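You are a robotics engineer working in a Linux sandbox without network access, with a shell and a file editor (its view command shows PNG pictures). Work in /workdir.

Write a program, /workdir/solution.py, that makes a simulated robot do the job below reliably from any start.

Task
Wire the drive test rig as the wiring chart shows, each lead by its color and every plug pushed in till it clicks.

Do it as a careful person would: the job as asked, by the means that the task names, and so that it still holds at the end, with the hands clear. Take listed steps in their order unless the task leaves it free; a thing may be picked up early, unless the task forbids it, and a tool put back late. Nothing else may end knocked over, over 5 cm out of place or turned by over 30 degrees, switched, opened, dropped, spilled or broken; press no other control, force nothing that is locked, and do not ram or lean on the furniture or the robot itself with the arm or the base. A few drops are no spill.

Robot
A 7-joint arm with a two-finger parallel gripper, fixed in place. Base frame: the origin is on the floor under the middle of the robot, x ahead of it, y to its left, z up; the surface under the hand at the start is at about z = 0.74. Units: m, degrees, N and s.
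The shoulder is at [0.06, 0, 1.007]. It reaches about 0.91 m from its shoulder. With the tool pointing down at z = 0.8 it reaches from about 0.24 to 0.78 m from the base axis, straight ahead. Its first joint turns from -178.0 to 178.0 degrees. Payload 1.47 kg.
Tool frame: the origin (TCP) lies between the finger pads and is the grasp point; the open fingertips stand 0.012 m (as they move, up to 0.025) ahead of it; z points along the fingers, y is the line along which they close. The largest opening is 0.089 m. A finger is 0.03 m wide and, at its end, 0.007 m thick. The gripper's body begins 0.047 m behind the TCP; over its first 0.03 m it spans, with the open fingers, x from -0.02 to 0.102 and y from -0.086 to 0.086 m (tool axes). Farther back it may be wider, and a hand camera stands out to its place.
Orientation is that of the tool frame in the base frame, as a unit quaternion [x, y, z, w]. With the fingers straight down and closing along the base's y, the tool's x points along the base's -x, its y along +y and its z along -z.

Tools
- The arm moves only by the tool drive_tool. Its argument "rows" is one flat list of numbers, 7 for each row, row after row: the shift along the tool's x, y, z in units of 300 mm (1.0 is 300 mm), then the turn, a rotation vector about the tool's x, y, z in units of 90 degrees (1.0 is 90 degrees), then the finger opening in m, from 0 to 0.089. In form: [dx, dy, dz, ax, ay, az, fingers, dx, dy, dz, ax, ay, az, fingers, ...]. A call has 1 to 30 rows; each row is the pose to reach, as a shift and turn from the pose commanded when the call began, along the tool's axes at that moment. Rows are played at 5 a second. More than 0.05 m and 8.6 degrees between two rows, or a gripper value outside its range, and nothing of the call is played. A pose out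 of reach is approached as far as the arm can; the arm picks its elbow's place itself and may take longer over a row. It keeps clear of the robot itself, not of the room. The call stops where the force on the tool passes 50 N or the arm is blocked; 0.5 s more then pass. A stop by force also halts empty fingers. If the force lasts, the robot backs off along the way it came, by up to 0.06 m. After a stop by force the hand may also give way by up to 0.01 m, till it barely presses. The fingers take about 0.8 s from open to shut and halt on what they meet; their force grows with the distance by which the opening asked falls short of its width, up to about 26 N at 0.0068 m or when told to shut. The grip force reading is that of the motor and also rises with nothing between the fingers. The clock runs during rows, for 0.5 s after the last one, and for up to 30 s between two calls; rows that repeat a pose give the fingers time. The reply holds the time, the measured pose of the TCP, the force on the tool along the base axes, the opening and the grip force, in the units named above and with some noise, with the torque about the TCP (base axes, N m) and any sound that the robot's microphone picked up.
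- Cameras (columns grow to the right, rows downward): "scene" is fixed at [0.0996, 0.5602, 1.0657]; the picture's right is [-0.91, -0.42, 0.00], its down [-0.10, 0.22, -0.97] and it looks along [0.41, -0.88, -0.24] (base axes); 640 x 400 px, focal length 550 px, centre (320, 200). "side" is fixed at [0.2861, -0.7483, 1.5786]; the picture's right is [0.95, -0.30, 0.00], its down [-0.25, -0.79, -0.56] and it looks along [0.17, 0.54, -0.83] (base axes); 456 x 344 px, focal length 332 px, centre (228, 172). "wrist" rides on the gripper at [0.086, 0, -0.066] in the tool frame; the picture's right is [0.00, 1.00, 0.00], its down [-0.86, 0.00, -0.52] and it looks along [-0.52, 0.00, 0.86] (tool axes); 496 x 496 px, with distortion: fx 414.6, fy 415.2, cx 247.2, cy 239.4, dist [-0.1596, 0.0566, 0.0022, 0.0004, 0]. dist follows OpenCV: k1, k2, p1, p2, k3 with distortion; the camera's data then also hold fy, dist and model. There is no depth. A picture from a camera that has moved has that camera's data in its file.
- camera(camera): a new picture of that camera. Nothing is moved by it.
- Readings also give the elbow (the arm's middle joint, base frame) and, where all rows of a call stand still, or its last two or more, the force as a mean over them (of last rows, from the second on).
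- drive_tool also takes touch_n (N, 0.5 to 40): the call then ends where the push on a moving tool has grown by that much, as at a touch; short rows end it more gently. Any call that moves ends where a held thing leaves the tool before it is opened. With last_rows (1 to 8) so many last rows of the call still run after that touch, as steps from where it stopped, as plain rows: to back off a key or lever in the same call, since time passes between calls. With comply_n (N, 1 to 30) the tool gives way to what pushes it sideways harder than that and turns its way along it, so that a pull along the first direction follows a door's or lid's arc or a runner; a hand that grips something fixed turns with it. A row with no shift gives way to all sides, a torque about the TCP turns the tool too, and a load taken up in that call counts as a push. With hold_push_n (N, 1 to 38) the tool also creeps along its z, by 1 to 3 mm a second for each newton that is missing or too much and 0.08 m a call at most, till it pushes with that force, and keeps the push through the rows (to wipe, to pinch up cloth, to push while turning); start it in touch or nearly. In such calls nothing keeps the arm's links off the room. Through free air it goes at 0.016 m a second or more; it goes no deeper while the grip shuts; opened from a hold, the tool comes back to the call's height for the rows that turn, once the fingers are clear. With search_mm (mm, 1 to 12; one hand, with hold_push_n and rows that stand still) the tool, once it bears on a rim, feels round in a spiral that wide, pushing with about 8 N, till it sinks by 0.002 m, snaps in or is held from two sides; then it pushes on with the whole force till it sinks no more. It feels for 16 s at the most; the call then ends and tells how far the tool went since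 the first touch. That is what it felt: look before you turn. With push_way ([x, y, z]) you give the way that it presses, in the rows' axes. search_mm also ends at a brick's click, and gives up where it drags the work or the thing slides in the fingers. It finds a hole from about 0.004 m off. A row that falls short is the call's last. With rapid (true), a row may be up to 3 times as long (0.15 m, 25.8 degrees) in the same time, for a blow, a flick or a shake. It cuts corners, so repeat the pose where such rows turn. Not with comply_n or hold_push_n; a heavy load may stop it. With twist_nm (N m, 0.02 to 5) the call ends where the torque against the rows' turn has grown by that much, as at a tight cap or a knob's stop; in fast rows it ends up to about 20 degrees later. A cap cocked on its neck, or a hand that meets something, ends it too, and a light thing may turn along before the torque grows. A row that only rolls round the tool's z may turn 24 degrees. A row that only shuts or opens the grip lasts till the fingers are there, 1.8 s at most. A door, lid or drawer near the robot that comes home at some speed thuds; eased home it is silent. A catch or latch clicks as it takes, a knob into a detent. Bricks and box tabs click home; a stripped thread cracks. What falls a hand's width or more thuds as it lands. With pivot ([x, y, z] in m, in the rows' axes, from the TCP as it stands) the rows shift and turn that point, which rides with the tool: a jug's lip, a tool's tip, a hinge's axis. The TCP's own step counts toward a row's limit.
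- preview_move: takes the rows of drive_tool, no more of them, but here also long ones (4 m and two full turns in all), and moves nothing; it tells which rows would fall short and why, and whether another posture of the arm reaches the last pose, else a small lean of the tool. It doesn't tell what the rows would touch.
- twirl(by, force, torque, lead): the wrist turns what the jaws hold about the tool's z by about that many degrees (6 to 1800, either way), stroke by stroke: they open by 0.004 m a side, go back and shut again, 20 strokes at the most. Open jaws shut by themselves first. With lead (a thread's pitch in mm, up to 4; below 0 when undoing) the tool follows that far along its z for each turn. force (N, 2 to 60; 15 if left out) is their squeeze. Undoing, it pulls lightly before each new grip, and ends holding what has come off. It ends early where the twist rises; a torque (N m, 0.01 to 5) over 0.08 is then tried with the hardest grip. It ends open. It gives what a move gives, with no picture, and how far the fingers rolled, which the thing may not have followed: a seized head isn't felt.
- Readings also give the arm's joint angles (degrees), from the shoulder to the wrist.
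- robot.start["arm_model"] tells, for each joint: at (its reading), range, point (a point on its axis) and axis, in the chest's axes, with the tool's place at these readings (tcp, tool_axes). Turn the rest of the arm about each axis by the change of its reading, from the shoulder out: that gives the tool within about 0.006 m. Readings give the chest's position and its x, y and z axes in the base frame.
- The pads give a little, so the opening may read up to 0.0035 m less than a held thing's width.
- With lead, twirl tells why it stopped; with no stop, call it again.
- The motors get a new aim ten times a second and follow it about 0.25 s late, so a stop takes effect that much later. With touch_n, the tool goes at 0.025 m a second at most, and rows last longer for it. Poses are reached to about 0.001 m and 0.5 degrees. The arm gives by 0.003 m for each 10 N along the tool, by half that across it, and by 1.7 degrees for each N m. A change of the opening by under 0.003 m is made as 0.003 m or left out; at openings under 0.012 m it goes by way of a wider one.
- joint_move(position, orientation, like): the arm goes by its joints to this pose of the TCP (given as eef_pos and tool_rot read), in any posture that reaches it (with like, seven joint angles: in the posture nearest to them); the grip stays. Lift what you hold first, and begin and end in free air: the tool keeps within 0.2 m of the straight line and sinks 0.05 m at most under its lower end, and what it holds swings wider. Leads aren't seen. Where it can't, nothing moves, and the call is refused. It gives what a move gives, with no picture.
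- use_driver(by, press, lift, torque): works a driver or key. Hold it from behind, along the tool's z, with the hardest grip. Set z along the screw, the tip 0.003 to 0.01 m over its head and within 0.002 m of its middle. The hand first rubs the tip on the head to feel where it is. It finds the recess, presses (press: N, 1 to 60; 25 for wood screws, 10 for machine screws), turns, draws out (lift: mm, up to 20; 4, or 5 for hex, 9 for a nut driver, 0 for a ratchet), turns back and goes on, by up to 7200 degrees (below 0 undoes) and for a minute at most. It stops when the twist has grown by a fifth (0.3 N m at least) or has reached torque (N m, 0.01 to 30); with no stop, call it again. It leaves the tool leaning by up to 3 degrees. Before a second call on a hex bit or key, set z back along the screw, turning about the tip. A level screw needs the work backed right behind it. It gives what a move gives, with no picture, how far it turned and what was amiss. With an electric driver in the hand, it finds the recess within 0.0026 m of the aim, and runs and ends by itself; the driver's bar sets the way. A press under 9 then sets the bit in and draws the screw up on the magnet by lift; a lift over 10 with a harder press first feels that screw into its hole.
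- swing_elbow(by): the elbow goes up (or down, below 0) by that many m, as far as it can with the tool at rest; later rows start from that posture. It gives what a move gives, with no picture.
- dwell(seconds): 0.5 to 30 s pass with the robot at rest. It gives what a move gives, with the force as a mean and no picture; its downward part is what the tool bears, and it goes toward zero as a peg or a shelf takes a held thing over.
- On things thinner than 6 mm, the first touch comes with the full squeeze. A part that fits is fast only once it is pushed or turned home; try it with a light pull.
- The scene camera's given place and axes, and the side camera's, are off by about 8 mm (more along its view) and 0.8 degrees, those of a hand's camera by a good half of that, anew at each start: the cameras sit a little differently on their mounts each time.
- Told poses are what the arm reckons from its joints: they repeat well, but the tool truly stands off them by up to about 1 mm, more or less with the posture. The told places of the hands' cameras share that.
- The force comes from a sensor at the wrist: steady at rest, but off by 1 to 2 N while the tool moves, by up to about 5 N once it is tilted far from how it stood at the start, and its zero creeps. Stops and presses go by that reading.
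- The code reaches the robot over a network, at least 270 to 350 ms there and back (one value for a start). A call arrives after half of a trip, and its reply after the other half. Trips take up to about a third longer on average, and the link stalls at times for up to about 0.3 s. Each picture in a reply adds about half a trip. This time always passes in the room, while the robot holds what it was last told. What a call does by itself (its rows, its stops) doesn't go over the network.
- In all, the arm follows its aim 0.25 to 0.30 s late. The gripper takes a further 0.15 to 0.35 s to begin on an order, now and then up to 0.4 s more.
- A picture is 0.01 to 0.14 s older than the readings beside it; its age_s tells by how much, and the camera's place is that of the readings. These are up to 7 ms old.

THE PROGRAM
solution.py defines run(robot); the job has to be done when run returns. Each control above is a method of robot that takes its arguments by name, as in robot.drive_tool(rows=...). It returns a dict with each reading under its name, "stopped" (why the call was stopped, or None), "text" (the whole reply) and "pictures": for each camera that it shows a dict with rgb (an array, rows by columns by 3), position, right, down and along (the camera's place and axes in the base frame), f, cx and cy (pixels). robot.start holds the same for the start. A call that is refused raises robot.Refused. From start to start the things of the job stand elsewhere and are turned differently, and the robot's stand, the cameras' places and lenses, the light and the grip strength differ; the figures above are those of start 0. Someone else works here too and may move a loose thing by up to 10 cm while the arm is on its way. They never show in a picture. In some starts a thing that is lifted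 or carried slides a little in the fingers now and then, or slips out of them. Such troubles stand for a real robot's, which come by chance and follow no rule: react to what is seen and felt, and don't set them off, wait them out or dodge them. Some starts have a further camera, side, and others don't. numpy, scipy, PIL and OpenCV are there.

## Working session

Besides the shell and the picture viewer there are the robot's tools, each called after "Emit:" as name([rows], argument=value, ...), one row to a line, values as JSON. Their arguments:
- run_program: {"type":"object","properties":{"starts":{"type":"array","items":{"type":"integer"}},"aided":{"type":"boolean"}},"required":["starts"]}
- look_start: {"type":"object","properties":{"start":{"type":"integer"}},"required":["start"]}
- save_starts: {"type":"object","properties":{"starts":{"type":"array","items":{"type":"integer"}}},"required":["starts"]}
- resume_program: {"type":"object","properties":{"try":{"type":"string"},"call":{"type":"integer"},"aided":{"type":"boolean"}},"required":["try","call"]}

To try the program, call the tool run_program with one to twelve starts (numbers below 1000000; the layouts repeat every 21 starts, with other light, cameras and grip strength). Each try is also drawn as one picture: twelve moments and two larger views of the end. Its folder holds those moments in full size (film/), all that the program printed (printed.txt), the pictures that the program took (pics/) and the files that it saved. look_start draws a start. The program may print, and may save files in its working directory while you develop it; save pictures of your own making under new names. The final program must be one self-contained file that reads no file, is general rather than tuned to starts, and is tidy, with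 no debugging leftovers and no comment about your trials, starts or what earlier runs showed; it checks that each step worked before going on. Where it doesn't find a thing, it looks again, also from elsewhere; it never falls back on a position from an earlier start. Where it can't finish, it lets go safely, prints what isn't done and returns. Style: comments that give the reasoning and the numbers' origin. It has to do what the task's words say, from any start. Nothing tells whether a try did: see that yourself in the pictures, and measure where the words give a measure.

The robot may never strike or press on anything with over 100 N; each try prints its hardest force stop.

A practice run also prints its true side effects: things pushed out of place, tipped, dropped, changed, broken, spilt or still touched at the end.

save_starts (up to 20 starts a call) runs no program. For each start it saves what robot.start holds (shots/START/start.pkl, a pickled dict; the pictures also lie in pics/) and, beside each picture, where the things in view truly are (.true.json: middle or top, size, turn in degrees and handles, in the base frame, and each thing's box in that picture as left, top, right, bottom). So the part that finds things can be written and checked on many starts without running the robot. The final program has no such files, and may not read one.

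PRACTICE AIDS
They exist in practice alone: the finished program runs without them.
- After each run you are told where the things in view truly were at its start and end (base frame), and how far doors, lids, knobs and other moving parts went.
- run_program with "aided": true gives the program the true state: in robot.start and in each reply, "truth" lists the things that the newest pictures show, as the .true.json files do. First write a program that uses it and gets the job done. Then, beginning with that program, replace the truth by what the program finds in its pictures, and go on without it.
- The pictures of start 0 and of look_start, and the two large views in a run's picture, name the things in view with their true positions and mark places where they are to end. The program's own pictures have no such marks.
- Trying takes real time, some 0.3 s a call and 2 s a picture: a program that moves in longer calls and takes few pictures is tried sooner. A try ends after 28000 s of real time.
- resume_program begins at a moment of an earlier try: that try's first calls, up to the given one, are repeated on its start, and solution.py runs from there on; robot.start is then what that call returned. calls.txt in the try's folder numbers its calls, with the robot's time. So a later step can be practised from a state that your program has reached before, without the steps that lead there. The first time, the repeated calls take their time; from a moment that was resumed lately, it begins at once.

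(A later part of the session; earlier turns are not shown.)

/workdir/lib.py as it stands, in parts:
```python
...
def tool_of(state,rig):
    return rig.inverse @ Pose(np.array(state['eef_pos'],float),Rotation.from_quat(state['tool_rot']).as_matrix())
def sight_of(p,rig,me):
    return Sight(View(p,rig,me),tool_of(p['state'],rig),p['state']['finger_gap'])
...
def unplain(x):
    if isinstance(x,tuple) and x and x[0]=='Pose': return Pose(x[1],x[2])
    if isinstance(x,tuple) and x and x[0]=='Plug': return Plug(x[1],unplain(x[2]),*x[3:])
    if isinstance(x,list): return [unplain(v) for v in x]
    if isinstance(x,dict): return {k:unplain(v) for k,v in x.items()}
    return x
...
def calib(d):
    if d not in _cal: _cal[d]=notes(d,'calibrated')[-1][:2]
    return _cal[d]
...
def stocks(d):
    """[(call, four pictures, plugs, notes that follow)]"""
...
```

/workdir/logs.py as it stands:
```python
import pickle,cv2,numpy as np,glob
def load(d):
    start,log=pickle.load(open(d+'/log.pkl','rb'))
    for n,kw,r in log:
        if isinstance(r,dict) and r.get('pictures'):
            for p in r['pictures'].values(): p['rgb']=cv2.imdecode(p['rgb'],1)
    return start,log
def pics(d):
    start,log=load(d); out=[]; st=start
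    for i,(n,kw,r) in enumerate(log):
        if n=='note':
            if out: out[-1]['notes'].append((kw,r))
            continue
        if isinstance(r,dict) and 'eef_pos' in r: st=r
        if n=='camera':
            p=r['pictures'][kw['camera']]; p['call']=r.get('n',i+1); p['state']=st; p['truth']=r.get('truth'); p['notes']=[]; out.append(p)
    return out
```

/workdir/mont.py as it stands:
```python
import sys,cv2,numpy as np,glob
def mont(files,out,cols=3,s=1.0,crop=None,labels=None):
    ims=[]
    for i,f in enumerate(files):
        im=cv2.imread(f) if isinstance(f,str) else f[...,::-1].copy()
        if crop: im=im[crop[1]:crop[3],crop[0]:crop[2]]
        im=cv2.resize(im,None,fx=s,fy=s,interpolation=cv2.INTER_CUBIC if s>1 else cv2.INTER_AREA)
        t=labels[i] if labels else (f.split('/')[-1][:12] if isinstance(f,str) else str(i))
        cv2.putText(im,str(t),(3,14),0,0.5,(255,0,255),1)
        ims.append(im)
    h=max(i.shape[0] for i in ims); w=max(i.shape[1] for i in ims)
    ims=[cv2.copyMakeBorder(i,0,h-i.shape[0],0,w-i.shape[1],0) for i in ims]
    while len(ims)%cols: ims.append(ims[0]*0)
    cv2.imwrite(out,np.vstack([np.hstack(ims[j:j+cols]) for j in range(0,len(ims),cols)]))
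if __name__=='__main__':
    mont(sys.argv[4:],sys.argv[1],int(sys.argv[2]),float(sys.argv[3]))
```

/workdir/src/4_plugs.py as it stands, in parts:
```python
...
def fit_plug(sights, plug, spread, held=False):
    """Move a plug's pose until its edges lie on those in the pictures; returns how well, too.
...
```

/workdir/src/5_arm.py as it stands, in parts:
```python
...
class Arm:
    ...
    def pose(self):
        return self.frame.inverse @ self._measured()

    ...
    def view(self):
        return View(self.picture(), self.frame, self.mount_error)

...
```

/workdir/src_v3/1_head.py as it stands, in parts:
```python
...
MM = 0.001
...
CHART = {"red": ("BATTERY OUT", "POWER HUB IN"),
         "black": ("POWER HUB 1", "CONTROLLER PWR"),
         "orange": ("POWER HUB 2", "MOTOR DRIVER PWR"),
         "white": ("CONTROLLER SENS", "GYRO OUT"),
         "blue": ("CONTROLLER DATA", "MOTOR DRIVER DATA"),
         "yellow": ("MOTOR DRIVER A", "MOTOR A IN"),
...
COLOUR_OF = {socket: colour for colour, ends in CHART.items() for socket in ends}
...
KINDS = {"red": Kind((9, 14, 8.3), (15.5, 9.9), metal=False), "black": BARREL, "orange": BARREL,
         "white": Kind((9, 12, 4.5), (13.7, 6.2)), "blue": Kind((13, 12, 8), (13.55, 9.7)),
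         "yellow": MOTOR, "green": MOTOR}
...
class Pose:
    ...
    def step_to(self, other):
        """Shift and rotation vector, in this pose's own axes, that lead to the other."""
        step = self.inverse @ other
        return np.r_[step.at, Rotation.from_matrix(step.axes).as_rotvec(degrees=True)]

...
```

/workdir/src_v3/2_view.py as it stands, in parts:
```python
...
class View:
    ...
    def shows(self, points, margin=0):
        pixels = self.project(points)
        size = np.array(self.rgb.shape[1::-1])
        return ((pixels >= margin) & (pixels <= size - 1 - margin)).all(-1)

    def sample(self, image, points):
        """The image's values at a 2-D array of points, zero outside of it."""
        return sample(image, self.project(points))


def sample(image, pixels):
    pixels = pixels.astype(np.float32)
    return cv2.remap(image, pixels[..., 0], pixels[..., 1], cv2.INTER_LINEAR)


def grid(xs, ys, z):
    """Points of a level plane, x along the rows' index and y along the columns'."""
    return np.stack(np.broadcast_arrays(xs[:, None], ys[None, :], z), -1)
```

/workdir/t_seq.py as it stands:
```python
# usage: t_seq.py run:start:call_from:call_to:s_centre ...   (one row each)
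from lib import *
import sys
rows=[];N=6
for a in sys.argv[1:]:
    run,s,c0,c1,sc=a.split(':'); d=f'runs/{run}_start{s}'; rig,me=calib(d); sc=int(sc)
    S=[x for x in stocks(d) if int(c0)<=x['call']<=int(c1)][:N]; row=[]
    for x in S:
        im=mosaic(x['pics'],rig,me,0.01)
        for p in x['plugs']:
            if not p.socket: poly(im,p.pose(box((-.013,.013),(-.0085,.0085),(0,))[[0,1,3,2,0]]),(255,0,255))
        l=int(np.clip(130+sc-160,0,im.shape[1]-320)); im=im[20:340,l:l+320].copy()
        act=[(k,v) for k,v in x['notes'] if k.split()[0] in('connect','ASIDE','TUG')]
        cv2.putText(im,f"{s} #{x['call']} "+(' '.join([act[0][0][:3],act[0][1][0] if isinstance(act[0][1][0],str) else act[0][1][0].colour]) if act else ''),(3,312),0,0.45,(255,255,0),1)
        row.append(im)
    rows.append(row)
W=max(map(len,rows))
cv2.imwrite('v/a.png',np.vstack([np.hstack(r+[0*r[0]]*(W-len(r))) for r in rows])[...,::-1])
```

View /workdir/v/a.png

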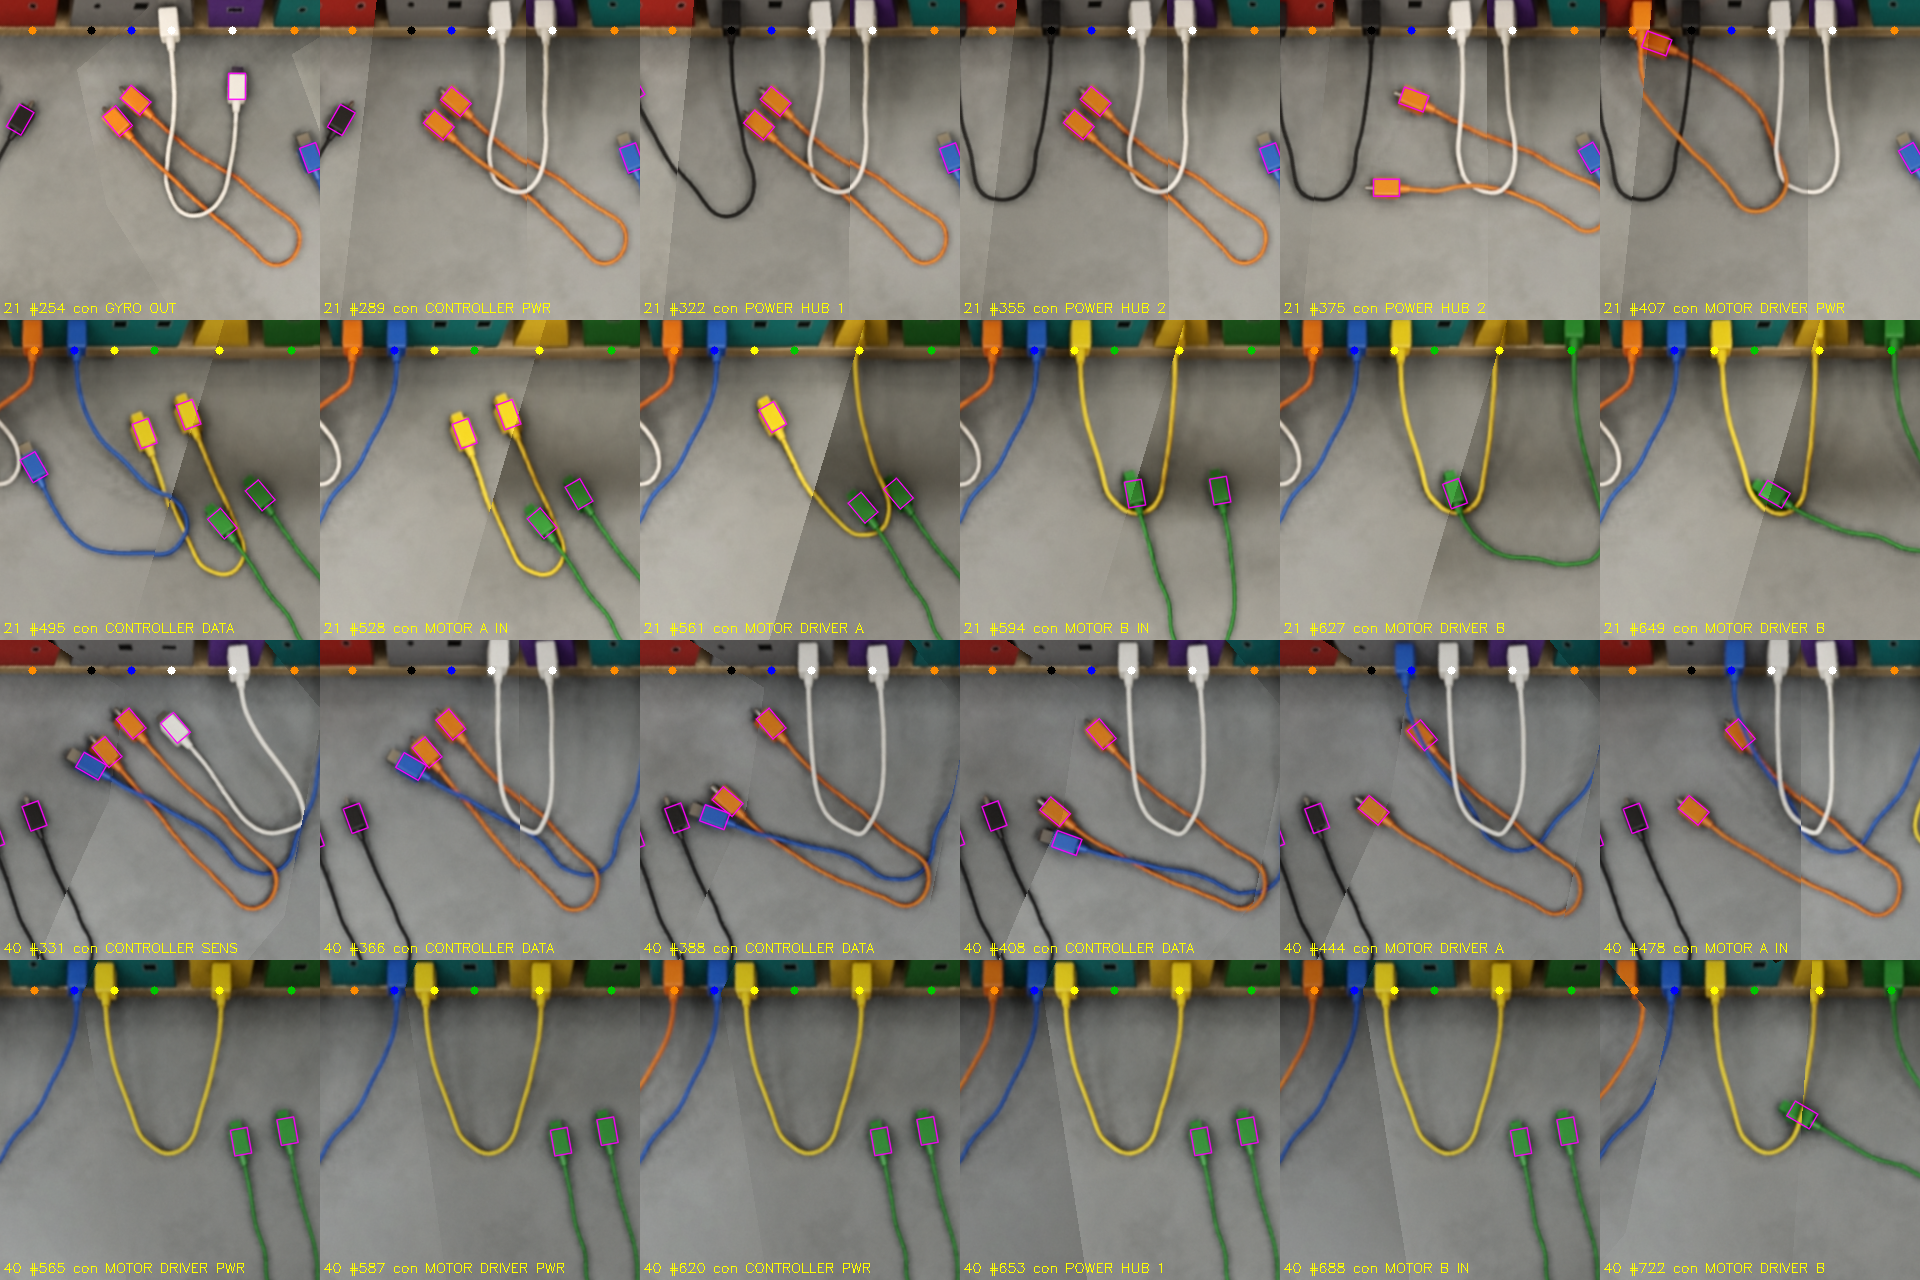

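```bash
cd /workdir && python t_seq.py 017:21:400:500:280 017:21:690:720:280 017:40:540:760:280 017:40:720:760:480; show(){ awk -v a=$2 -v b=$3 '{ if ($1 ~ /^#/) {n=substr($1,2)+0}; if (n>=a && n<=b) print }' runs/017_start$1/log.txt | grep -v "camera\|preview\|^stock\|^evid\|^costs" | cut -c1-170; }; show 21 427 452
```

```text
order [blue, orange, yellow, green]
connect MOTOR DRIVER PWR orange<[ -76.5 -202.3    6.5] y70.0 p0.0 r0.0>0.90
swings {1: 2.286, -1: 95.180} 1 True
      #429 drive t=821.0 p=[0.4793, -0.1176, 0.8237] F=[-0.5, -0.1, -1.0] gap=0.0265 q=[-13, 7, -6, 135, 17, 39, 78]  
take orange<[ -77.3 -202.6    6.9] y67.4 p0.9 r0.2>0.88 0.51638967 [-0.0005  0.0007  0.0004  0.1865 -0.9538 -2.5949] [10, 0.002] 0.664 0.508 [-11.53 -27.7    0.  ]
      #431 drive t=822.9 p=[0.4644, -0.1427, 0.8089] F=[-0.2, -0.1, -0.9] gap=0.0265 q=[-15, 8, -8, 136, 19, 37, 75]  
      #432 drive t=827.8 p=[0.4798, -0.108, 0.7688] F=[-1.3, -0.8, -1.2] gap=0.0265 q=[-12, 15, -5, 137, 23, 30, 76]  
      #433 drive t=830.1 p=[0.4801, -0.1084, 0.769] F=[-0.66, -0.65, -0.99] gap=0.0172 q=[-12, 14, -5, 136, 23, 30, 76]  
      #434 drive t=841.9 p=[0.503, -0.3114, 0.8049] F=[-0.3, 0.4, -0.8] gap=0.0172 q=[-17, 24, -20, 119, 26, 33, 124]  
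      #435 drive t=843.1 p=[0.503, -0.3111, 0.8048] F=[-0.43, 0.23, -0.72] gap=0.0172 q=[-17, 24, -20, 119, 26, 33, 124]  
held orange<[ -47.  -414.    43.5] y0.0 p-1.0 r0.0>0.00 0.41950306 [ 0.0011  0.      0.0006 -0.      1.0849 -0.    ] <[ -57.1 -414.1   65.3] y0.0 p-10.1 r0.2> <[-4.9 -0.1
      #437 drive t=846.1 p=[0.5231, -0.311, 0.8044] F=[-0.6, 0.12, -0.98] gap=0.0172 q=[-17, 26, -20, 115, 26, 35, 126]  
push -15.000 [15.05 -0.05 -0.01] [0. 0. 0.] None
      #438 drive t=847.8 p=[0.5251, -0.3107, 0.8045] F=[-0.77, 0.26, -0.86] gap=0.0172 q=[-16, 26, -20, 114, 26, 35, 126]  
push -12.500 [13.05 -0.35 -0.11] [ 0.17 -0.14 -0.12] None
      #439 drive t=849.4 p=[0.528, -0.3112, 0.8046] F=[-2.14, 0.87, -0.13] gap=0.0168 q=[-16, 27, -20, 114, 26, 35, 126]  
push -10.000 [10.15  0.15 -0.21] [ 1.54 -0.75 -0.85] None
      #440 drive t=851.0 p=[0.5291, -0.3112, 0.8046] F=[-4.08, 0.93, 0.19] gap=0.0168 q=[-16, 27, -20, 114, 26, 35, 126]  
push -7.500 [ 9.05  0.15 -0.21] [ 3.48 -0.81 -1.17] None
      #441 drive t=852.7 p=[0.5303, -0.3114, 0.8047] F=[-7.96, 2.8, 2.04] gap=0.0168 q=[-16, 27, -20, 113, 25, 36, 127]  
push -5.000 [ 7.85  0.35 -0.31] [ 7.36 -2.68 -3.02] None
      #442 drive t=854.4 p=[0.5306, -0.3115, 0.8048] F=[-11.05, 3.51, 3.19] gap=0.0168 q=[-16, 27, -20, 113, 25, 36, 127]  
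push -2.500 [ 7.55  0.45 -0.41] [10.45 -3.39 -4.17] None
      #443 drive t=856.0 p=[0.5327, -0.3113, 0.8048] F=[-12.45, 3.8, 3.35] gap=0.0168 q=[-16, 28, -20, 112, 25, 36, 127]  
push -0.000 [ 5.45  0.25 -0.41] [11.85 -3.67 -4.33] None
      #444 drive t=857.6 p=[0.5335, -0.3112, 0.8047] F=[-16.1, 4.52, 4.75] gap=0.0168 q=[-16, 28, -20, 112, 25, 37, 127]  
push 2.500 [ 4.65  0.15 -0.31] [15.5  -4.39 -5.73] None
      #445 drive t=859.3 p=[0.5375, -0.3113, 0.8044] F=[-14.43, 4.11, 4.61] gap=0.0168 q=[-16, 28, -20, 111, 25, 37, 127]  {'heard': 'snap'}
push 5.000 [ 0.65  0.25 -0.01] [13.83 -3.98 -5.59] snap
      #446 drive t=860.9 p=[0.5374, -0.3112, 0.8042] F=[-5.6, 1.4, 0.1] gap=0.0168 q=[-16, 28, -20, 112, 26, 36, 127]  
      #447 drive t=862.8 p=[0.5374, -0.3112, 0.8044] F=[-1.09, -0.19, -0.84] gap=0.026 q=[-16, 28, -20, 112, 25, 36, 127]  
      #448 drive t=864.0 p=[0.5317, -0.3115, 0.8246] F=[-0.6, -0.3, -1.1] gap=0.026 q=[-15, 25, -21, 113, 24, 38, 128]  
      #450 drive t=867.9 p=[0.3026, -0.5565, 1.0335] F=[-0.3, -0.6, -0.7] gap=0.0884 q=[-44, 31, -35, 69, 17, 85, 104]  
```

View /workdir/v/a.png

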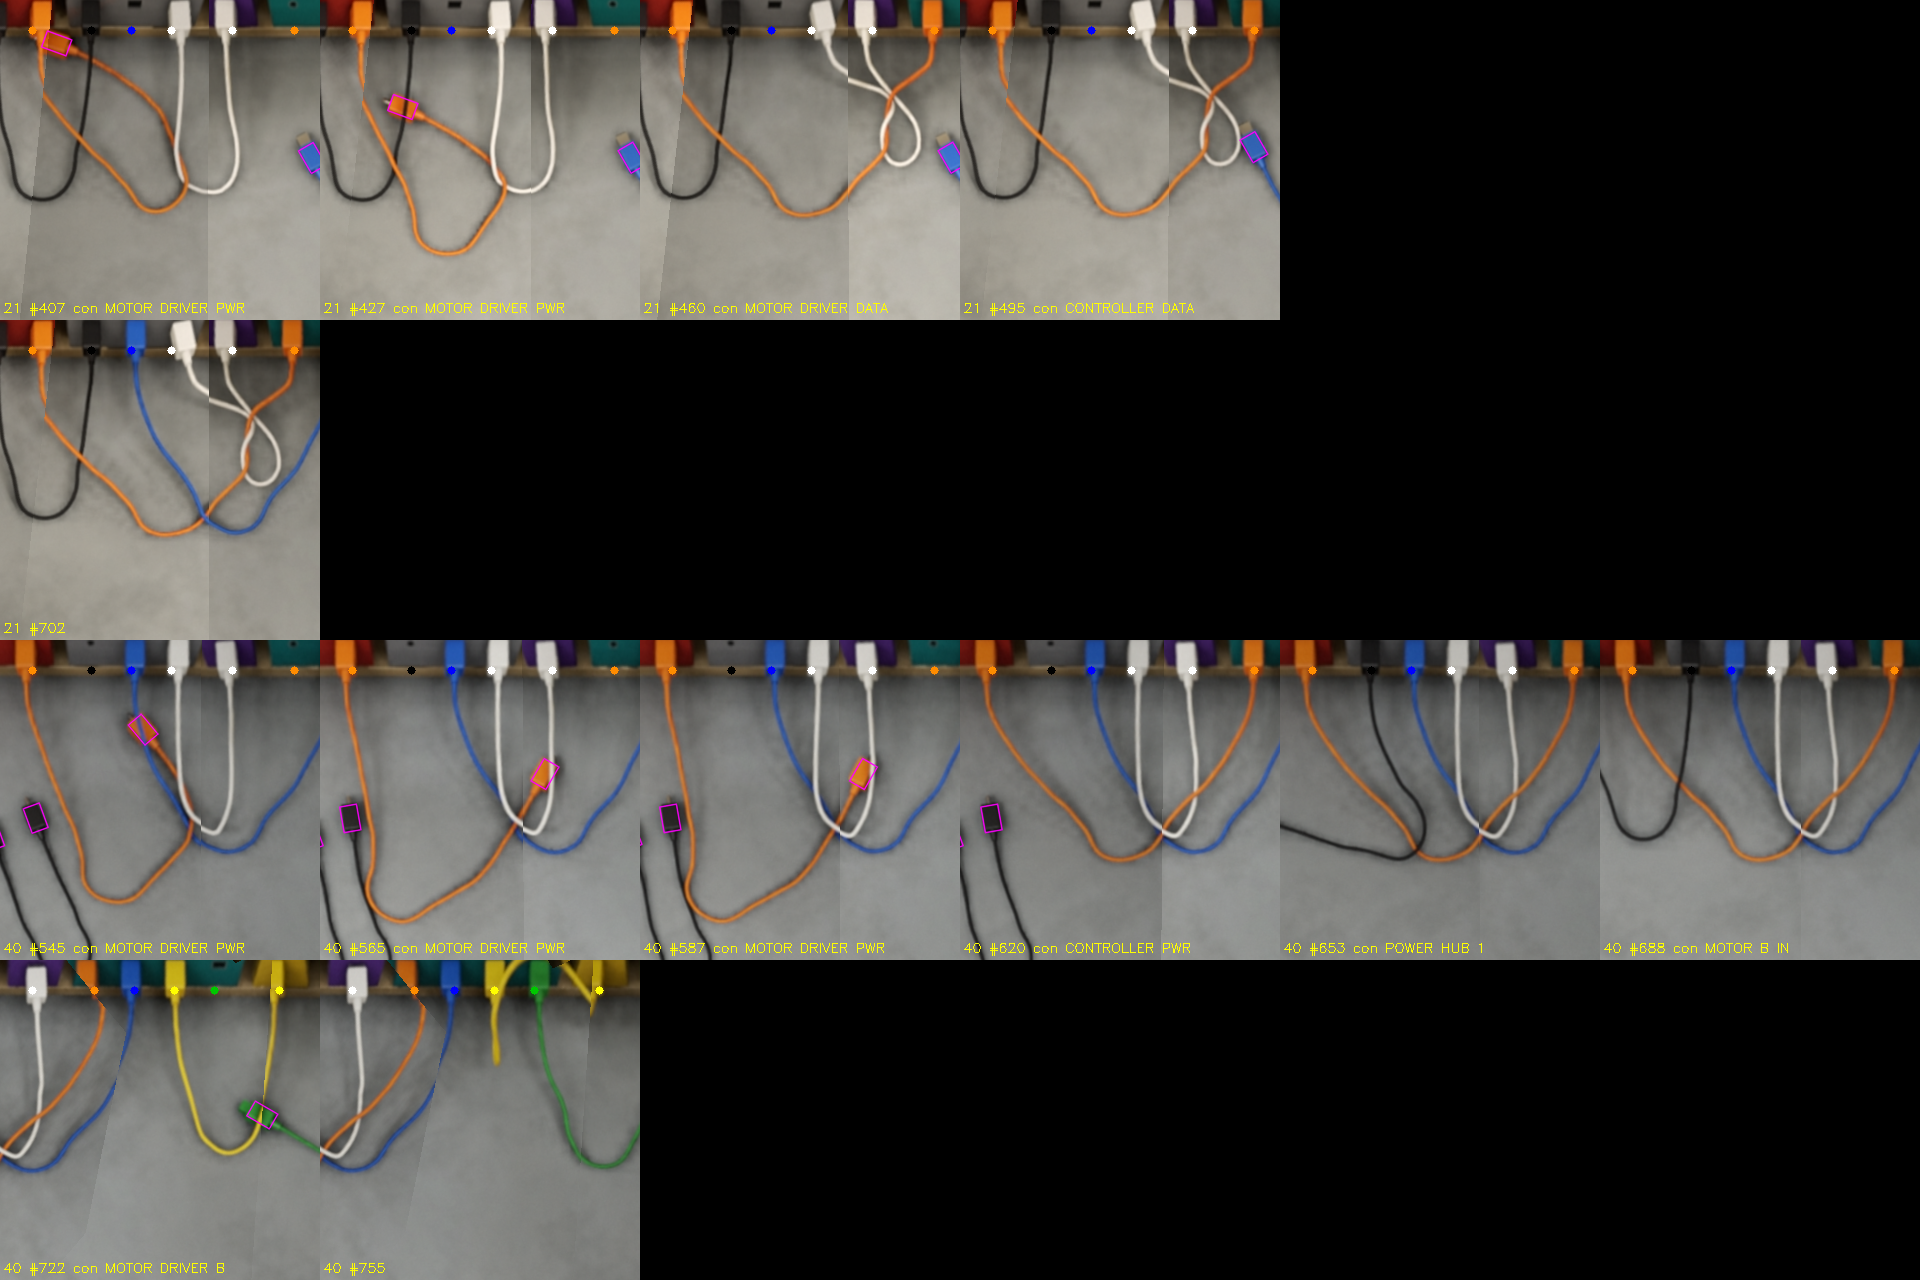

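```bash
cd /workdir && cat > t_seat.py <<'EOF'
from lib import *
import sys
allv=[]
for d in sorted(sum([glob.glob(f'runs/{a}*') for a in sys.argv[1:]],[])):
    x=stocks(d)[-1]; rig,me=x['cal']
    S=[sight_of(p,rig,me) for p in x['pics']]
    out=[]
    for p in x['plugs']:
        if not p.socket: continue
        ss=[s for s in S if s.view.shows(p.pose.at,20) and s.view.sample(s.unhidden,p.pose(grid(np.array([-.013,.013]),np.array([-.008,.008]),0))).min()>0.99]
        if not ss: out.append(f'{p.socket}:unseen'); continue
        q,fit=fit_plug(ss,p,[3*MM,1*MM,0.5*MM,0,2,8])
        st=p.pose.step_to(q.pose); allv.append((p.colour,st[0]/MM,st[1]/MM,st[5],fit,len(ss)))
        if abs(st[0])>1.2*MM or abs(st[5])>4 or abs(st[1])>1.2*MM: out.append(f'{p.socket}: x{st[0]/MM:.1f} y{st[1]/MM:.1f} yaw{st[5]:.0f} fit{fit:.2f} n{len(ss)}')
    print(d[5:],out)
for c in CHART:
    a=np.array([v[1:] for v in allv if v[0]==c]); print(c,np.median(a,0),a.std(0))
EOF
python t_seat.py 017
```

```text
017_start21 ['CONTROLLER SENS: x-2.7 y-3.7 yaw10 fit0.52 n1', 'BATTERY OUT: x-0.1 y-1.2 yaw-0 fit0.56 n1', 'CONTROLLER DATA: x-1.5 y-0.6 yaw2 fit0.45 n1']
017_start22 ['MOTOR DRIVER B: x1.2 y0.3 yaw-0 fit0.47 n2', 'MOTOR B IN: x1.2 y0.5 yaw2 fit0.50 n1', 'MOTOR DRIVER PWR: x1.3 y0.1 yaw-0 fit0.56 n1', 'GYRO OUT: x1.3 y0.5 yaw0 fit0.55 n2']
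017_start24 []
017_start25 ['CONTROLLER DATA: x-1.7 y0.1 yaw0 fit0.45 n1']
017_start27 ['GYRO OUT: x1.5 y0.8 yaw-0 fit0.55 n2', 'POWER HUB IN: x-0.9 y1.7 yaw-4 fit0.49 n2', 'CONTROLLER DATA: x-1.5 y-0.8 yaw5 fit0.46 n1']
017_start29 []
017_start32 ['POWER HUB IN: x1.3 y0.4 yaw0 fit0.49 n2', 'POWER HUB 2: x1.8 y0.2 yaw0 fit0.54 n1', 'MOTOR DRIVER A: x1.2 y0.2 yaw3 fit0.57 n1', 'GYRO OUT: x1.6 y0.3 yaw0 fit0.55 n2', 'CONTROLLER SENS: x1.6 y-0.0 yaw-1 fit0.52 n2', 'BATTERY OUT: x1.6 y0.2 yaw1 fit0.53 n2', 'POWER HUB 1: x1.3 y0.2 yaw-1 fit0.50 n2', 'CONTROLLER PWR: x1.2 y0.1 yaw-0 fit0.50 n1']
017_start33 ['CONTROLLER DATA: x-0.8 y1.2 yaw1 fit0.47 n1', 'POWER HUB IN: x-1.2 y1.0 yaw0 fit0.52 n2']
017_start34 ['CONTROLLER DATA: x-1.7 y-0.6 yaw5 fit0.44 n1']
017_start37 []
017_start38 []
017_start40 ['GYRO OUT: x-3.1 y-0.8 yaw3 fit0.53 n2']
red [0.18  0.054 0.247 0.521 2.   ] [0.714 0.604 1.115 0.037 0.412]
black [ 0.312 -0.104 -0.17   0.527  2.   ] [0.727 0.407 0.633 0.036 0.498]
orange [ 0.203  0.037 -0.134  0.569  1.   ] [0.652 0.399 0.929 0.025 0.433]
white [ 0.462  0.27  -0.006  0.547  2.   ] [1.147 0.926 2.258 0.015 0.282]
blue [-0.441 -0.102 -0.175  0.483  1.   ] [0.699 0.432 2.166 0.035 0.373]
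yellow [ 0.139 -0.052  0.837  0.537  1.   ] [0.593 0.513 1.348 0.047 0.412]
green [ 0.257 -0.282  0.309  0.503  1.5  ] [0.513 0.364 0.834 0.031 0.5  ]
```

```bash
cd /workdir && ls runs/017_start34 | head -30; ls runs/017_start34/film | head -30; tail -5 runs/017_start34/calls.txt | cut -c1-200; grep -n "snap\|click" runs/017_start34/log.txt | grep "^.*push" | cut -c1-120
```

```text
calls.txt
film
film.png
log.pkl
log.txt
loud.txt
pics
printed.txt
solution.py
00_0s.png
01_35s.png
02_66s.png
03_109s.png
04_168s.png
05_229s.png
06_316s.png
07_397s.png
08_549s.png
09_764s.png
10_849s.png
11_982s.png
539 977.7 s drive_tool
540 978.0 s camera
541 978.5 s preview_move
542 981.1 s drive_tool
543 981.5 s camera
81:push 3.500 [ 0.44 -0.53  0.28] [10.05  1.8  -2.38] snap
153:push 7.400 [-2.11 -0.37  0.42] [ 26.22   4.43 -10.58] snap
202:push 3.500 [ 0.12 -0.01 -0.38] [ 8.25 -0.39 -3.1 ] snap
250:push 3.700 [-0.04 -0.39  0.38] [ 9.81  1.64 -3.  ] snap
303:push 4.400 [-0.57  0.03  0.59] [10.31 -0.02 -3.53] snap
353:push 1.900 [ 0.94 -0.43  0.27] [13.64  2.1  -4.19] snap
404:push 3.500 [-0.89  0.34  0.39] [ 8.79 -1.07 -2.61] snap
452:push 3.500 [ 0.14 -0.09  0.37] [ 9.56 -1.27 -2.79] snap
505:push 4.900 [ 0.33 -0.46  0.88] [11.82  1.77 -2.04] snap
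553:push 2.600 [-0.37  0.03  0.28] [ 8.71  0.17 -3.1 ] snap
604:push 4.800 [-0.87 -0.26  0.27] [ 9.95  1.07 -1.99] snap
686:push 2.400 [ 0.7  -0.1   0.52] [ 8.17  2.21 -0.48] snap
737:push 3.600 [-1.32  0.18  0.18] [ 9.36 -0.59 -1.83] snap
791:push 6.000 [-2.02  0.28  0.26] [10.81 -0.51 -0.97] snap
```

```bash
cd /workdir && cat > t_jam.py <<'EOF'
from lib import *
import sys
def pushes(d):
    start,log=load(d); rig,me=calib(d); out=[]; st=None; cur=None
    for name,kw,r in log:
        if name=='note':
            v=unplain(r)
            if kw=='connect': sock=v[0]
            if kw=='take': tk=v
            if kw=='held': cur=dict(sock=sock,held=v,take=tk,rows=[],call=st['n'],d=d,blocked=False); out.append(cur)
            if kw=='BLOCKED' and cur: cur['blocked']=True; cur=None
            if kw=='push' and cur is not None:
                tool=tool_of(st,rig); F=np.array(st.get('mean force',st['ft_force']))@rig.axes; M=np.array(st['ft_torque'])@rig.axes
                cur['rows'].append((v[0],v[1],F,M,tool,v[3],st['finger_gap']))
        elif isinstance(r,dict) and 'eef_pos' in r: st=r
    return out
def show(c):
    h=c['held']; grip=h[4]
    print(c['d'][5:],c['call'],c['sock'],'hold',c['take'][3],'lying pitch %.1f roll %.1f z %.1f'%(-c['take'][2][4],c['take'][2][3],c['take'][2][2]/MM),'in hand dx %.1f dz %.1f pitch %.1f'%(h[2][0]/MM,h[2][2]/MM,-h[2][4]))
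    F0,M0,t0=c['rows'][0][2:5]
    for dep,e,F,M,tool,heard,gap in c['rows'][1:]:
        front=(tool@grip)([0.013,0,0]); f=F-F0; m=M-M0+np.cross(tool.at-front,f)
        r=Rotation.from_matrix(tool.axes@t0.axes.T).as_rotvec(degrees=True)
        print('  %5.1f'%dep,(-e).round(1),'F',f.round(1),'M',(m*1000).round(),'tilt',r.round(1),heard or '')
if __name__=='__main__':
    for d in sorted(glob.glob('runs/017*')):
        for c in pushes(d):
            if c['sock']=='CONTROLLER DATA' and int(d.split('start')[1]) in map(int,sys.argv[1:]): show(c)
EOF
python t_jam.py 24 33 40 22 25 | cut -c1-140
```

```text
017_start22 150 CONTROLLER DATA hold [0, 0.002] lying pitch 0.1 roll -0.3 z 0.2 in hand dx 0.3 dz -0.1 pitch -3.3
  -15.6 [-15.5   0.1   0.1] F [ 0.2 -0.  -0.1] M [-20. 101. -10.] tilt [-0.  -0.1  0. ] 
  -13.1 [-13.4   0.1   0.2] F [-0.1 -0.2 -0.2] M [-37. -15. -17.] tilt [0. 0. 0.] 
  -10.6 [-10.6  -0.2  -0.2] F [-0.5  0.1  0. ] M [-23.  50.  -2.] tilt [0. 0. 0.] 
   -8.1 [-9.   0.1 -0.3] F [-3.2 -0.3  0.2] M [16. 56. -5.] tilt [ 0.2 -0.  -0.1] 
   -5.6 [-6.1 -0.  -0.4] F [-3.6  0.1  0. ] M [-13.  -4.  -2.] tilt [ 0.2 -0.  -0.1] 
   -3.1 [-5.3  0.2 -0.2] F [-5.8 -0.   0. ] M [-20. -12. -19.] tilt [ 0.2  0.1 -0. ] 
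   -0.6 [-4.4  0.4 -0. ] F [-9.8 -0.8  2. ] M [  8.  27. -24.] tilt [ 0.1  0.3 -0. ] 
    1.9 [-3.3  0.6 -0.1] F [-14.9  -1.9   4.5] M [-21.  -6. -26.] tilt [ 0.1  0.6 -0. ] 
    4.4 [ 0.9  0.4 -0.2] F [-11.2  -1.4   3.4] M [-40.  26.  -4.] tilt [ 0.1  0.2 -0. ] snap
017_start24 201 CONTROLLER DATA hold [10, 0.002] lying pitch -1.8 roll 0.8 z -0.1 in hand dx 0.0 dz 1.1 pitch 3.8
  -15.5 [-15.9  -0.1  -0.1] F [-0.3  0.   0.1] M [ -0. -24.  -0.] tilt [0. 0. 0.] 
  -13.0 [-13.4   0.1  -0.8] F [-1.3  0.  -0.4] M [-20.  21. -20.] tilt [-0.   0.2  0. ] 
  -10.5 [-12.7   0.2  -1.3] F [-5.4  0.1 -1.6] M [ 17.  -2. -23.] tilt [-0.   0.5  0.1] 
   -8.0 [-10.8   0.3  -2.6] F [-4.9 -0.1 -3.9] M [ 2. 46.  1.] tilt [-0.1  0.7  0.2] 
   -5.5 [-10.4   0.3  -2.5] F [-9.  -1.3 -2.2] M [41. -1. 10.] tilt [-0.2  0.9  0.1] 
   -3.0 [-10.2   0.1  -2.2] F [-13.5  -1.8  -0.4] M [ 73. -58. -39.] tilt [-0.1  1.   0.1] 
   -0.5 [-10.1   0.3  -2.1] F [-19.5  -4.1   2.6] M [ 127. -105.  -78.] tilt [-0.2  1.3  0.1] 
    2.0 [-6.4  0.2 -2.1] F [-19.2  -3.8   3.9] M [ 80. -25. -14.] tilt [-0.2  1.2  0.2] 
    4.5 [-6.1  0.2 -2. ] F [-22.4  -4.4   5.5] M [ 95. -20. -10.] tilt [-0.2  1.4  0.1] 
    7.0 [-5.7  0.4 -1.8] F [-26.4  -6.1   7.4] M [105. -33. -13.] tilt [-0.4  1.6  0.1] 
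    9.5 [-4.8  0.4 -1.5] F [-30.2  -7.6   9. ] M [ 81. -40. -40.] tilt [-0.5  1.7  0.2] 
017_start25 476 CONTROLLER DATA hold [0, 0.002] lying pitch -1.7 roll -0.5 z -0.1 in hand dx 1.3 dz -0.4 pitch -3.1
  -15.6 [-15.7  -0.6   0.2] F [-0.1 -0.3 -0.2] M [33. 23.  5.] tilt [0. 0. 0.] 
  -13.1 [-13.2   0.1   0.3] F [-0.  -0.4 -0. ] M [94. 14.  8.] tilt [0. 0. 0.] 
  -10.6 [-11.2  -0.1  -0.3] F [-1.  -0.1 -0.6] M [50. 59. 11.] tilt [-0.   0.1  0. ] 
   -8.1 [-9.3 -0.1 -0.3] F [-4.6  0.4 -0. ] M [61. 17. 12.] tilt [-0.   0.4  0.2] 
   -5.6 [-6.6  0.1 -0.3] F [-3.5  0.4 -0.1] M [40.  3. 11.] tilt [-0.  -0.   0.1] 
   -3.1 [-5.9  0.2 -0.3] F [-6.4 -0.4  0.5] M [28. 10.  6.] tilt [-0.1  0.3  0.2] 
   -0.6 [-4.7  0.  -0.2] F [-10.5  -1.4   1.9] M [63. -9. -6.] tilt [-0.2  0.4  0.2] 
    1.9 [-3.9  0.6 -0.3] F [-14.8  -2.7   4.5] M [ 98.  -3. -12.] tilt [-0.2  0.5  0.2] 
    4.4 [-0.4  0.6 -0.4] F [-14.4  -2.2   3.7] M [  53. -171.    9.] tilt [-0.2  0.3  0.2] snap
017_start33 173 CONTROLLER DATA hold [0, 0.002] lying pitch -0.2 roll -0.4 z -0.1 in hand dx 1.3 dz 1.2 pitch -10.6
  -15.4 [-15.2  -0.5   0.4] F [-0.1 -0.   0. ] M [  0. -11.   0.] tilt [0.3 0.3 0. ] 
  -12.9 [-13.2  -0.6   0.4] F [-0.3 -0.2 -0.1] M [ 45. -39.  -6.] tilt [0.3 0.3 0. ] 
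  -10.4 [-10.7  -0.5   0.4] F [-0.3 -0.1  0.1] M [ 31. -44.   1.] tilt [0.3 0.3 0. ] 
   -7.9 [-8.7  0.   1.4] F [-3.5 -0.5  3.1] M [ 11. -22. -11.] tilt [0.3 0.3 0. ] 
   -5.4 [-7.8  0.3  1.3] F [-6.9 -0.4  4.8] M [  7. -47.  -5.] tilt [0.3 0.6 0.1] 
   -2.9 [-7.   0.1  1.3] F [-10.8  -1.    6.7] M [-20. -70.  -5.] tilt [0.3 0.7 0.2] 
   -0.4 [-6.5  0.1  1.3] F [-14.1  -1.1   8.2] M [-16. -38.  18.] tilt [0.2 0.9 0.2] 
    2.1 [-5.7  0.2  1.4] F [-18.7  -2.9  10.2] M [ 24. -66. -41.] tilt [0.1 1.3 0.1] 
    4.6 [-5.   0.4  0.1] F [-21.8  -3.5   9.9] M [  -4. -140.  -32.] tilt [0.1 1.4 0.1] 
    7.1 [-3.9  0.5 -1.1] F [-22.4  -3.1   8.1] M [ -23. -148.  -30.] tilt [0.1 1.6 0.2] 
    9.6 [-2.7  0.2 -1.9] F [-24.4  -2.8   7.6] M [  32. -174.  -14.] tilt [0.1 1.8 0.2] 
   12.1 [-0.8  0.4 -3. ] F [-25.4  -3.5   5.9] M [  98. -174.  -20.] tilt [-0.1  1.9  0.1] 
   14.6 [ 0.4  0.3 -3.5] F [-26.2  -2.6   5.2] M [  -1. -207.  -16.] tilt [-0.1  2.2  0.2] 
   17.1 [ 0.9  0.3 -3.8] F [-31.8  -4.1   8. ] M [ 121. -551.  -89.] tilt [-0.1  1.8 -0. ] 
017_start33 233 CONTROLLER DATA hold [0, 0.005] lying pitch -1.4 roll -0.4 z 0.2 in hand dx 0.4 dz 0.5 pitch -5.7
  -15.6 [-15.5  -0.3  -0.6] F [ 0.1 -0.1 -0.1] M [32. 19.  2.] tilt [0. 0. 0.] 
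  -13.1 [-12.8  -0.4  -0.3] F [ 0.  -0.3 -0.1] M [56. 28.  5.] tilt [0. 0. 0.] 
  -10.6 [-11.3  -0.7  -0.5] F [ 0.  -0.2  0.1] M [45. 22.  4.] tilt [0. 0. 0.] 
   -8.1 [-8.9  0.2  0.4] F [-2.6 -0.5  2.8] M [21. 31. -1.] tilt [-0.1 -0.   0. ] 
   -5.6 [-7.9  0.1  0.3] F [-4.1 -0.7  2. ] M [57. 42.  3.] tilt [-0.1  0.1  0. ] 
   -3.1 [-5.2 -0.   0.3] F [-5.1 -0.6  2.7] M [ 44. -30.  -9.] tilt [-0.1  0.1  0. ] 
   -0.6 [-4.8  0.2  0.4] F [-9.7 -1.8  4.7] M [ 53. -22. -16.] tilt [-0.2  0.3  0. ] 
    1.9 [-4.1 -0.   0.4] F [-13.9  -2.6   8.2] M [ 91. -59. -22.] tilt [-0.2  0.5  0. ] 
    4.4 [-3.3  0.3  0.6] F [-18.   -3.1   9.9] M [115. -96. -32.] tilt [-0.3  0.7  0. ] 
    6.9 [ 1.5 -0.1 -0.1] F [-13.7  -1.9   6. ] M [  76. -125.   35.] tilt [-0.2  0.6  0.1] snap
017_start40 216 CONTROLLER DATA hold [10, 0.002] lying pitch -0.0 roll -0.1 z 0.0 in hand dx 0.1 dz -1.3 pitch 5.5
  -15.4 [-15.4  -0.1   0.7] F [ 0.3 -0.   0.1] M [10. 69.  0.] tilt [0. 0. 0.] 
  -12.9 [-13.5  -0.9   0.6] F [ 0.1 -0.  -0.1] M [ 0. 30.  0.] tilt [0. 0. 0.] 
  -10.4 [-11.1   0.2   0. ] F [-2.   1.1 -0.8] M [-4. 37. -4.] tilt [0.1 0.1 0.1] 
   -7.9 [-10.5   0.1  -1. ] F [-4.7  0.8  0. ] M [42. 43. 23.] tilt [-0.   0.4  0.1] 
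   -5.4 [-9.6  0.  -0.7] F [-9.8 -1.   2.7] M [ 52. -21.  21.] tilt [-0.1  0.5  0.1] 
   -2.9 [-8.8  0.1 -0.6] F [-12.6  -1.3   3.6] M [ 70. -20.  18.] tilt [-0.1  0.7  0.1] 
   -0.4 [-7.5  0.2 -0.5] F [-15.8  -2.7   4.6] M [113.  21.  39.] tilt [-0.1  0.9  0.1] 
    2.1 [-6.2  0.6 -0.3] F [-17.7  -2.8   5.3] M [155.  40.  12.] tilt [-0.2  1.   0.1] 
    4.6 [-5.6  0.4 -0.3] F [-21.2  -2.9   6.7] M [-73.  37. -37.] tilt [-0.4  1.4  0.2] 
    7.1 [-5.   0.5 -0.7] F [-25.   -4.7   8.4] M [ 21.   5. -15.] tilt [-0.5  1.5  0.1] 
    9.6 [-3.6  0.4 -1.3] F [-27.4  -4.5   8.1] M [ 17.  29. -31.] tilt [-0.5  1.7  0.2] 
   12.1 [-1.4  0.4 -1.9] F [-27.1  -4.7   7.5] M [ 60.  91. -29.] tilt [-0.5  2.   0.2] 
   14.6 [ 1.   0.4 -2.6] F [-26.9  -4.8   6.6] M [42. 94. -7.] tilt [-0.5  2.   0.2] 
   17.1 [ 3.1  0.5 -2.7] F [-28.1  -4.4   5.9] M [ 24.  80. -14.] tilt [-0.6  2.2  0.2] 
   19.6 [ 5.   0.6 -3.1] F [-27.9  -4.    6. ] M [-155.   97.  -92.] tilt [-0.6  2.2  0.2] 
017_start40 418 CONTROLLER DATA hold [10, 0.005] lying pitch -1.1 roll 0.4 z 0.2 in hand dx 1.6 dz -0.4 pitch 0.4
  -15.4 [-15.2   0.1  -0.3] F [-0.1 -0.3 -0.1] M [47.  5.  6.] tilt [0. 0. 0.] 
  -12.9 [-13.3  -0.7  -0.4] F [-0.  -0.5 -0.4] M [ 83. -10.  21.] tilt [0. 0. 0.] 
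  -10.4 [-11.1   0.6  -1.1] F [-1.6  0.3 -1.5] M [73. 74. 45.] tilt [-0.1 -0.1 -0.4] 
   -7.9 [-9.5  0.4 -0.8] F [-4.7  0.8 -1.4] M [68. 15. 12.] tilt [-0.1  0.  -0.4] 
   -5.4 [-6.9  0.5 -0.8] F [-4.2  0.6 -1.4] M [35. 48. 18.] tilt [-0.1  0.  -0.4] 
   -2.9 [-6.   0.5 -0.8] F [-7.6  0.5 -0.1] M [47. -3. 20.] tilt [-0.1  0.1 -0.4] 
   -0.4 [-4.7  0.6 -0.6] F [-11.7  -0.7   1.5] M [49.  2. -2.] tilt [-0.2  0.5 -0.4] 
    2.1 [-4.   0.7 -0.3] F [-15.5  -0.5   3.2] M [ 54. -21.   5.] tilt [-0.2  0.6 -0.4] 
    4.6 [-0.1  0.4 -0.3] F [-12.5  -0.8   1.9] M [62. 41. -9.] tilt [-0.2  0.6 -0.4] snap
```

```bash
cd /workdir && cat > t_jam2.py <<'EOF'
from t_jam import *
import os
f='v/pushes.pkl'
if not os.path.exists(f):
    R=[]
    for d in sorted(glob.glob('runs/01[67]*')):
        for c in pushes(d):
            if len(c['rows'])<3: continue
            h=c['held']; F0=c['rows'][0][2]
            rows=np.array([[dep,*(-e),*(F-F0)] for dep,e,F,M,tool,heard,gap in c['rows']])
            R.append(dict(d=d,call=c['call'],sock=c['sock'],hold=c['take'][3],step=h[2],fit=h[1],rows=rows,blocked=c['blocked'],lying=c['take'][2],grip=(h[4].at,h[4].axes)))
    pickle.dump(R,open(f,'wb'))
R=pickle.load(open(f,'rb'))
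for col in CHART:
  L=13+KINDS[col].nose[0]
  for lean in (0,10,20):
    A=[]
    for r in R:
        if COLOUR_OF[r['sock']]!=col or r['hold'][0]!=lean: continue
        rows=r['rows']; k=np.where(rows[:,4]<-3)[0]
        if not len(k): continue
        k=k[0]; z=rows[k:k+2,3]+0.15*(rows[k:k+2,6]+0.3*rows[k:k+2,4])
        A.append((r['step'][0]/MM,r['step'][2]/MM,-r['step'][4],z.mean(),-rows[:,4].min(),r['blocked']))
    if len(A)<3: continue
    A=np.array(A); tip=A[:,1]+L*np.radians(A[:,2])
    print(col,lean,len(A),'median dx dz pitch zdefl Fmax',np.median(A[:,:5],0).round(1),'mad',(1.48*np.median(abs(A[:,:5]-np.median(A[:,:5],0)),0)).round(1),'corr %.2f'%np.corrcoef(tip,A[:,3])[0,1])
print()
for r in R:
    if r['blocked'] or -r['rows'][:,4].min()>20 or abs(-r['step'][4]+1.5)>5.5: print(r['d'][5:],r['call'],r['sock'],r['hold'],'dx %.1f dz %.1f pitch %.1f'%(r['step'][0]/MM,r['step'][2]/MM,-r['step'][4]),'Fmax %.0f'%-r['rows'][:,4].min(),'z',r['rows'][3:6,3].round(1),'BLOCKED'*r['blocked'])
EOF
python t_jam2.py
```

```text
red 0 17 median dx dz pitch zdefl Fmax [ 0.6  0.2 -2.6 -0.4 14.4] mad [0.4 0.3 0.3 0.4 1.6] corr -0.06
red 10 6 median dx dz pitch zdefl Fmax [ 0.3  1.   2.1 -0.3 15.7] mad [0.5 1.4 3.9 0.1 3.6] corr -0.46
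black 0 20 median dx dz pitch zdefl Fmax [ 0.4 -0.  -3.6 -0.5 13.8] mad [0.4 0.5 0.6 0.3 1.3] corr -0.11
orange 0 21 median dx dz pitch zdefl Fmax [ 0.3 -0.1 -2.3 -0.3 14.4] mad [0.6 0.4 0.6 0.8 1.3] corr -0.90
orange 10 5 median dx dz pitch zdefl Fmax [ 0.9  0.4 -0.9  0.1 13.3] mad [0.4 0.3 0.2 0.1 1.4] corr 0.07
white 0 26 median dx dz pitch zdefl Fmax [ 0.7 -0.2 -3.2  0.2 13.6] mad [0.6 0.4 0.5 0.5 1.5] corr -0.74
blue 0 21 median dx dz pitch zdefl Fmax [ 0.7 -0.1 -3.  -0.4 14.4] mad [0.4 0.3 0.4 0.3 1.3] corr -0.84
blue 10 6 median dx dz pitch zdefl Fmax [ 1.  -0.4 -0.8 -0.8 15. ] mad [0.7 0.7 1.9 0.6 2.2] corr -0.84
yellow 0 25 median dx dz pitch zdefl Fmax [ 1.   0.  -2.6  0.1 13.3] mad [0.4 0.4 0.6 0.2 1.6] corr -0.69
green 0 19 median dx dz pitch zdefl Fmax [ 0.8  0.1 -2.3 -0.4 14.1] mad [0.6 0.7 0.4 0.3 1.6] corr -0.50
green 10 4 median dx dz pitch zdefl Fmax [ 1.7 -0.5 -1.8 -0.4 14.6] mad [0.4 0.3 0.7 0.3 0.3] corr 0.08

017_start21 210 GYRO OUT [10, 0.005] dx -3.1 dz 3.1 pitch -0.8 Fmax 16 z [ 0.1  0.1 -0.2] BLOCKED
017_start24 201 CONTROLLER DATA [10, 0.002] dx 0.0 dz 1.1 pitch 3.8 Fmax 30 z [-1.3 -2.6 -2.5] BLOCKED
017_start24 442 BATTERY OUT [0, 0.002] dx 0.0 dz 0.2 pitch -2.5 Fmax 14 z [-0.4 -0.6 -0.6] BLOCKED
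017_start25 320 BATTERY OUT [10, 0.002] dx 0.5 dz 2.7 pitch 4.6 Fmax 16 z [-0.3 -0.2 -0.2] 
017_start27 831 CONTROLLER DATA [0, 0.002] dx -0.8 dz -0.4 pitch -3.1 Fmax 33 z [ 0.2 -0.3 -0.1] BLOCKED
017_start27 1001 MOTOR DRIVER PWR [20, 0.002] dx 0.6 dz 3.1 pitch 5.2 Fmax 15 z [-0.3 -0.2 -0.1] BLOCKED
017_start27 1305 MOTOR DRIVER PWR [0, 0.002] dx 0.5 dz 0.9 pitch 4.9 Fmax 30 z [-1.2 -2.8 -4.4] BLOCKED
017_start27 1360 MOTOR DRIVER PWR [0, 0.002] dx 0.3 dz 1.4 pitch 2.8 Fmax 24 z [-0.4 -0.6 -3.5] 
017_start27 1395 GYRO OUT [20, 0.002] dx 1.3 dz 2.8 pitch 6.2 Fmax 35 z [ 0.2  0.4 -0. ] BLOCKED
017_start29 52 BATTERY OUT [10, 0.002] dx -0.1 dz -0.3 pitch -1.5 Fmax 13 z [-0.3 -0.2 -0.3] BLOCKED
017_start32 85 BATTERY OUT [0, 0.002] dx -0.3 dz 0.1 pitch -2.3 Fmax 12 z [-0.3 -0.3 -0.3] BLOCKED
017_start33 173 CONTROLLER DATA [0, 0.002] dx 1.3 dz 1.2 pitch -10.6 Fmax 32 z [0.4 1.4 1.3] BLOCKED
017_start34 86 BATTERY OUT [10, 0.002] dx 0.6 dz 0.3 pitch 1.1 Fmax 32 z [0.9 0.9 1.2] BLOCKED
017_start38 322 BATTERY OUT [0, 0.002] dx 0.7 dz 0.1 pitch -2.6 Fmax 13 z [-0.4 -0.2 -0.2] BLOCKED
017_start40 85 BATTERY OUT [10, 0.002] dx 0.1 dz 1.8 pitch 7.9 Fmax 15 z [-0.3 -0.4 -0.3] 
017_start40 216 CONTROLLER DATA [10, 0.002] dx 0.1 dz -1.3 pitch 5.5 Fmax 28 z [ 0.  -1.  -0.7] BLOCKED
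```

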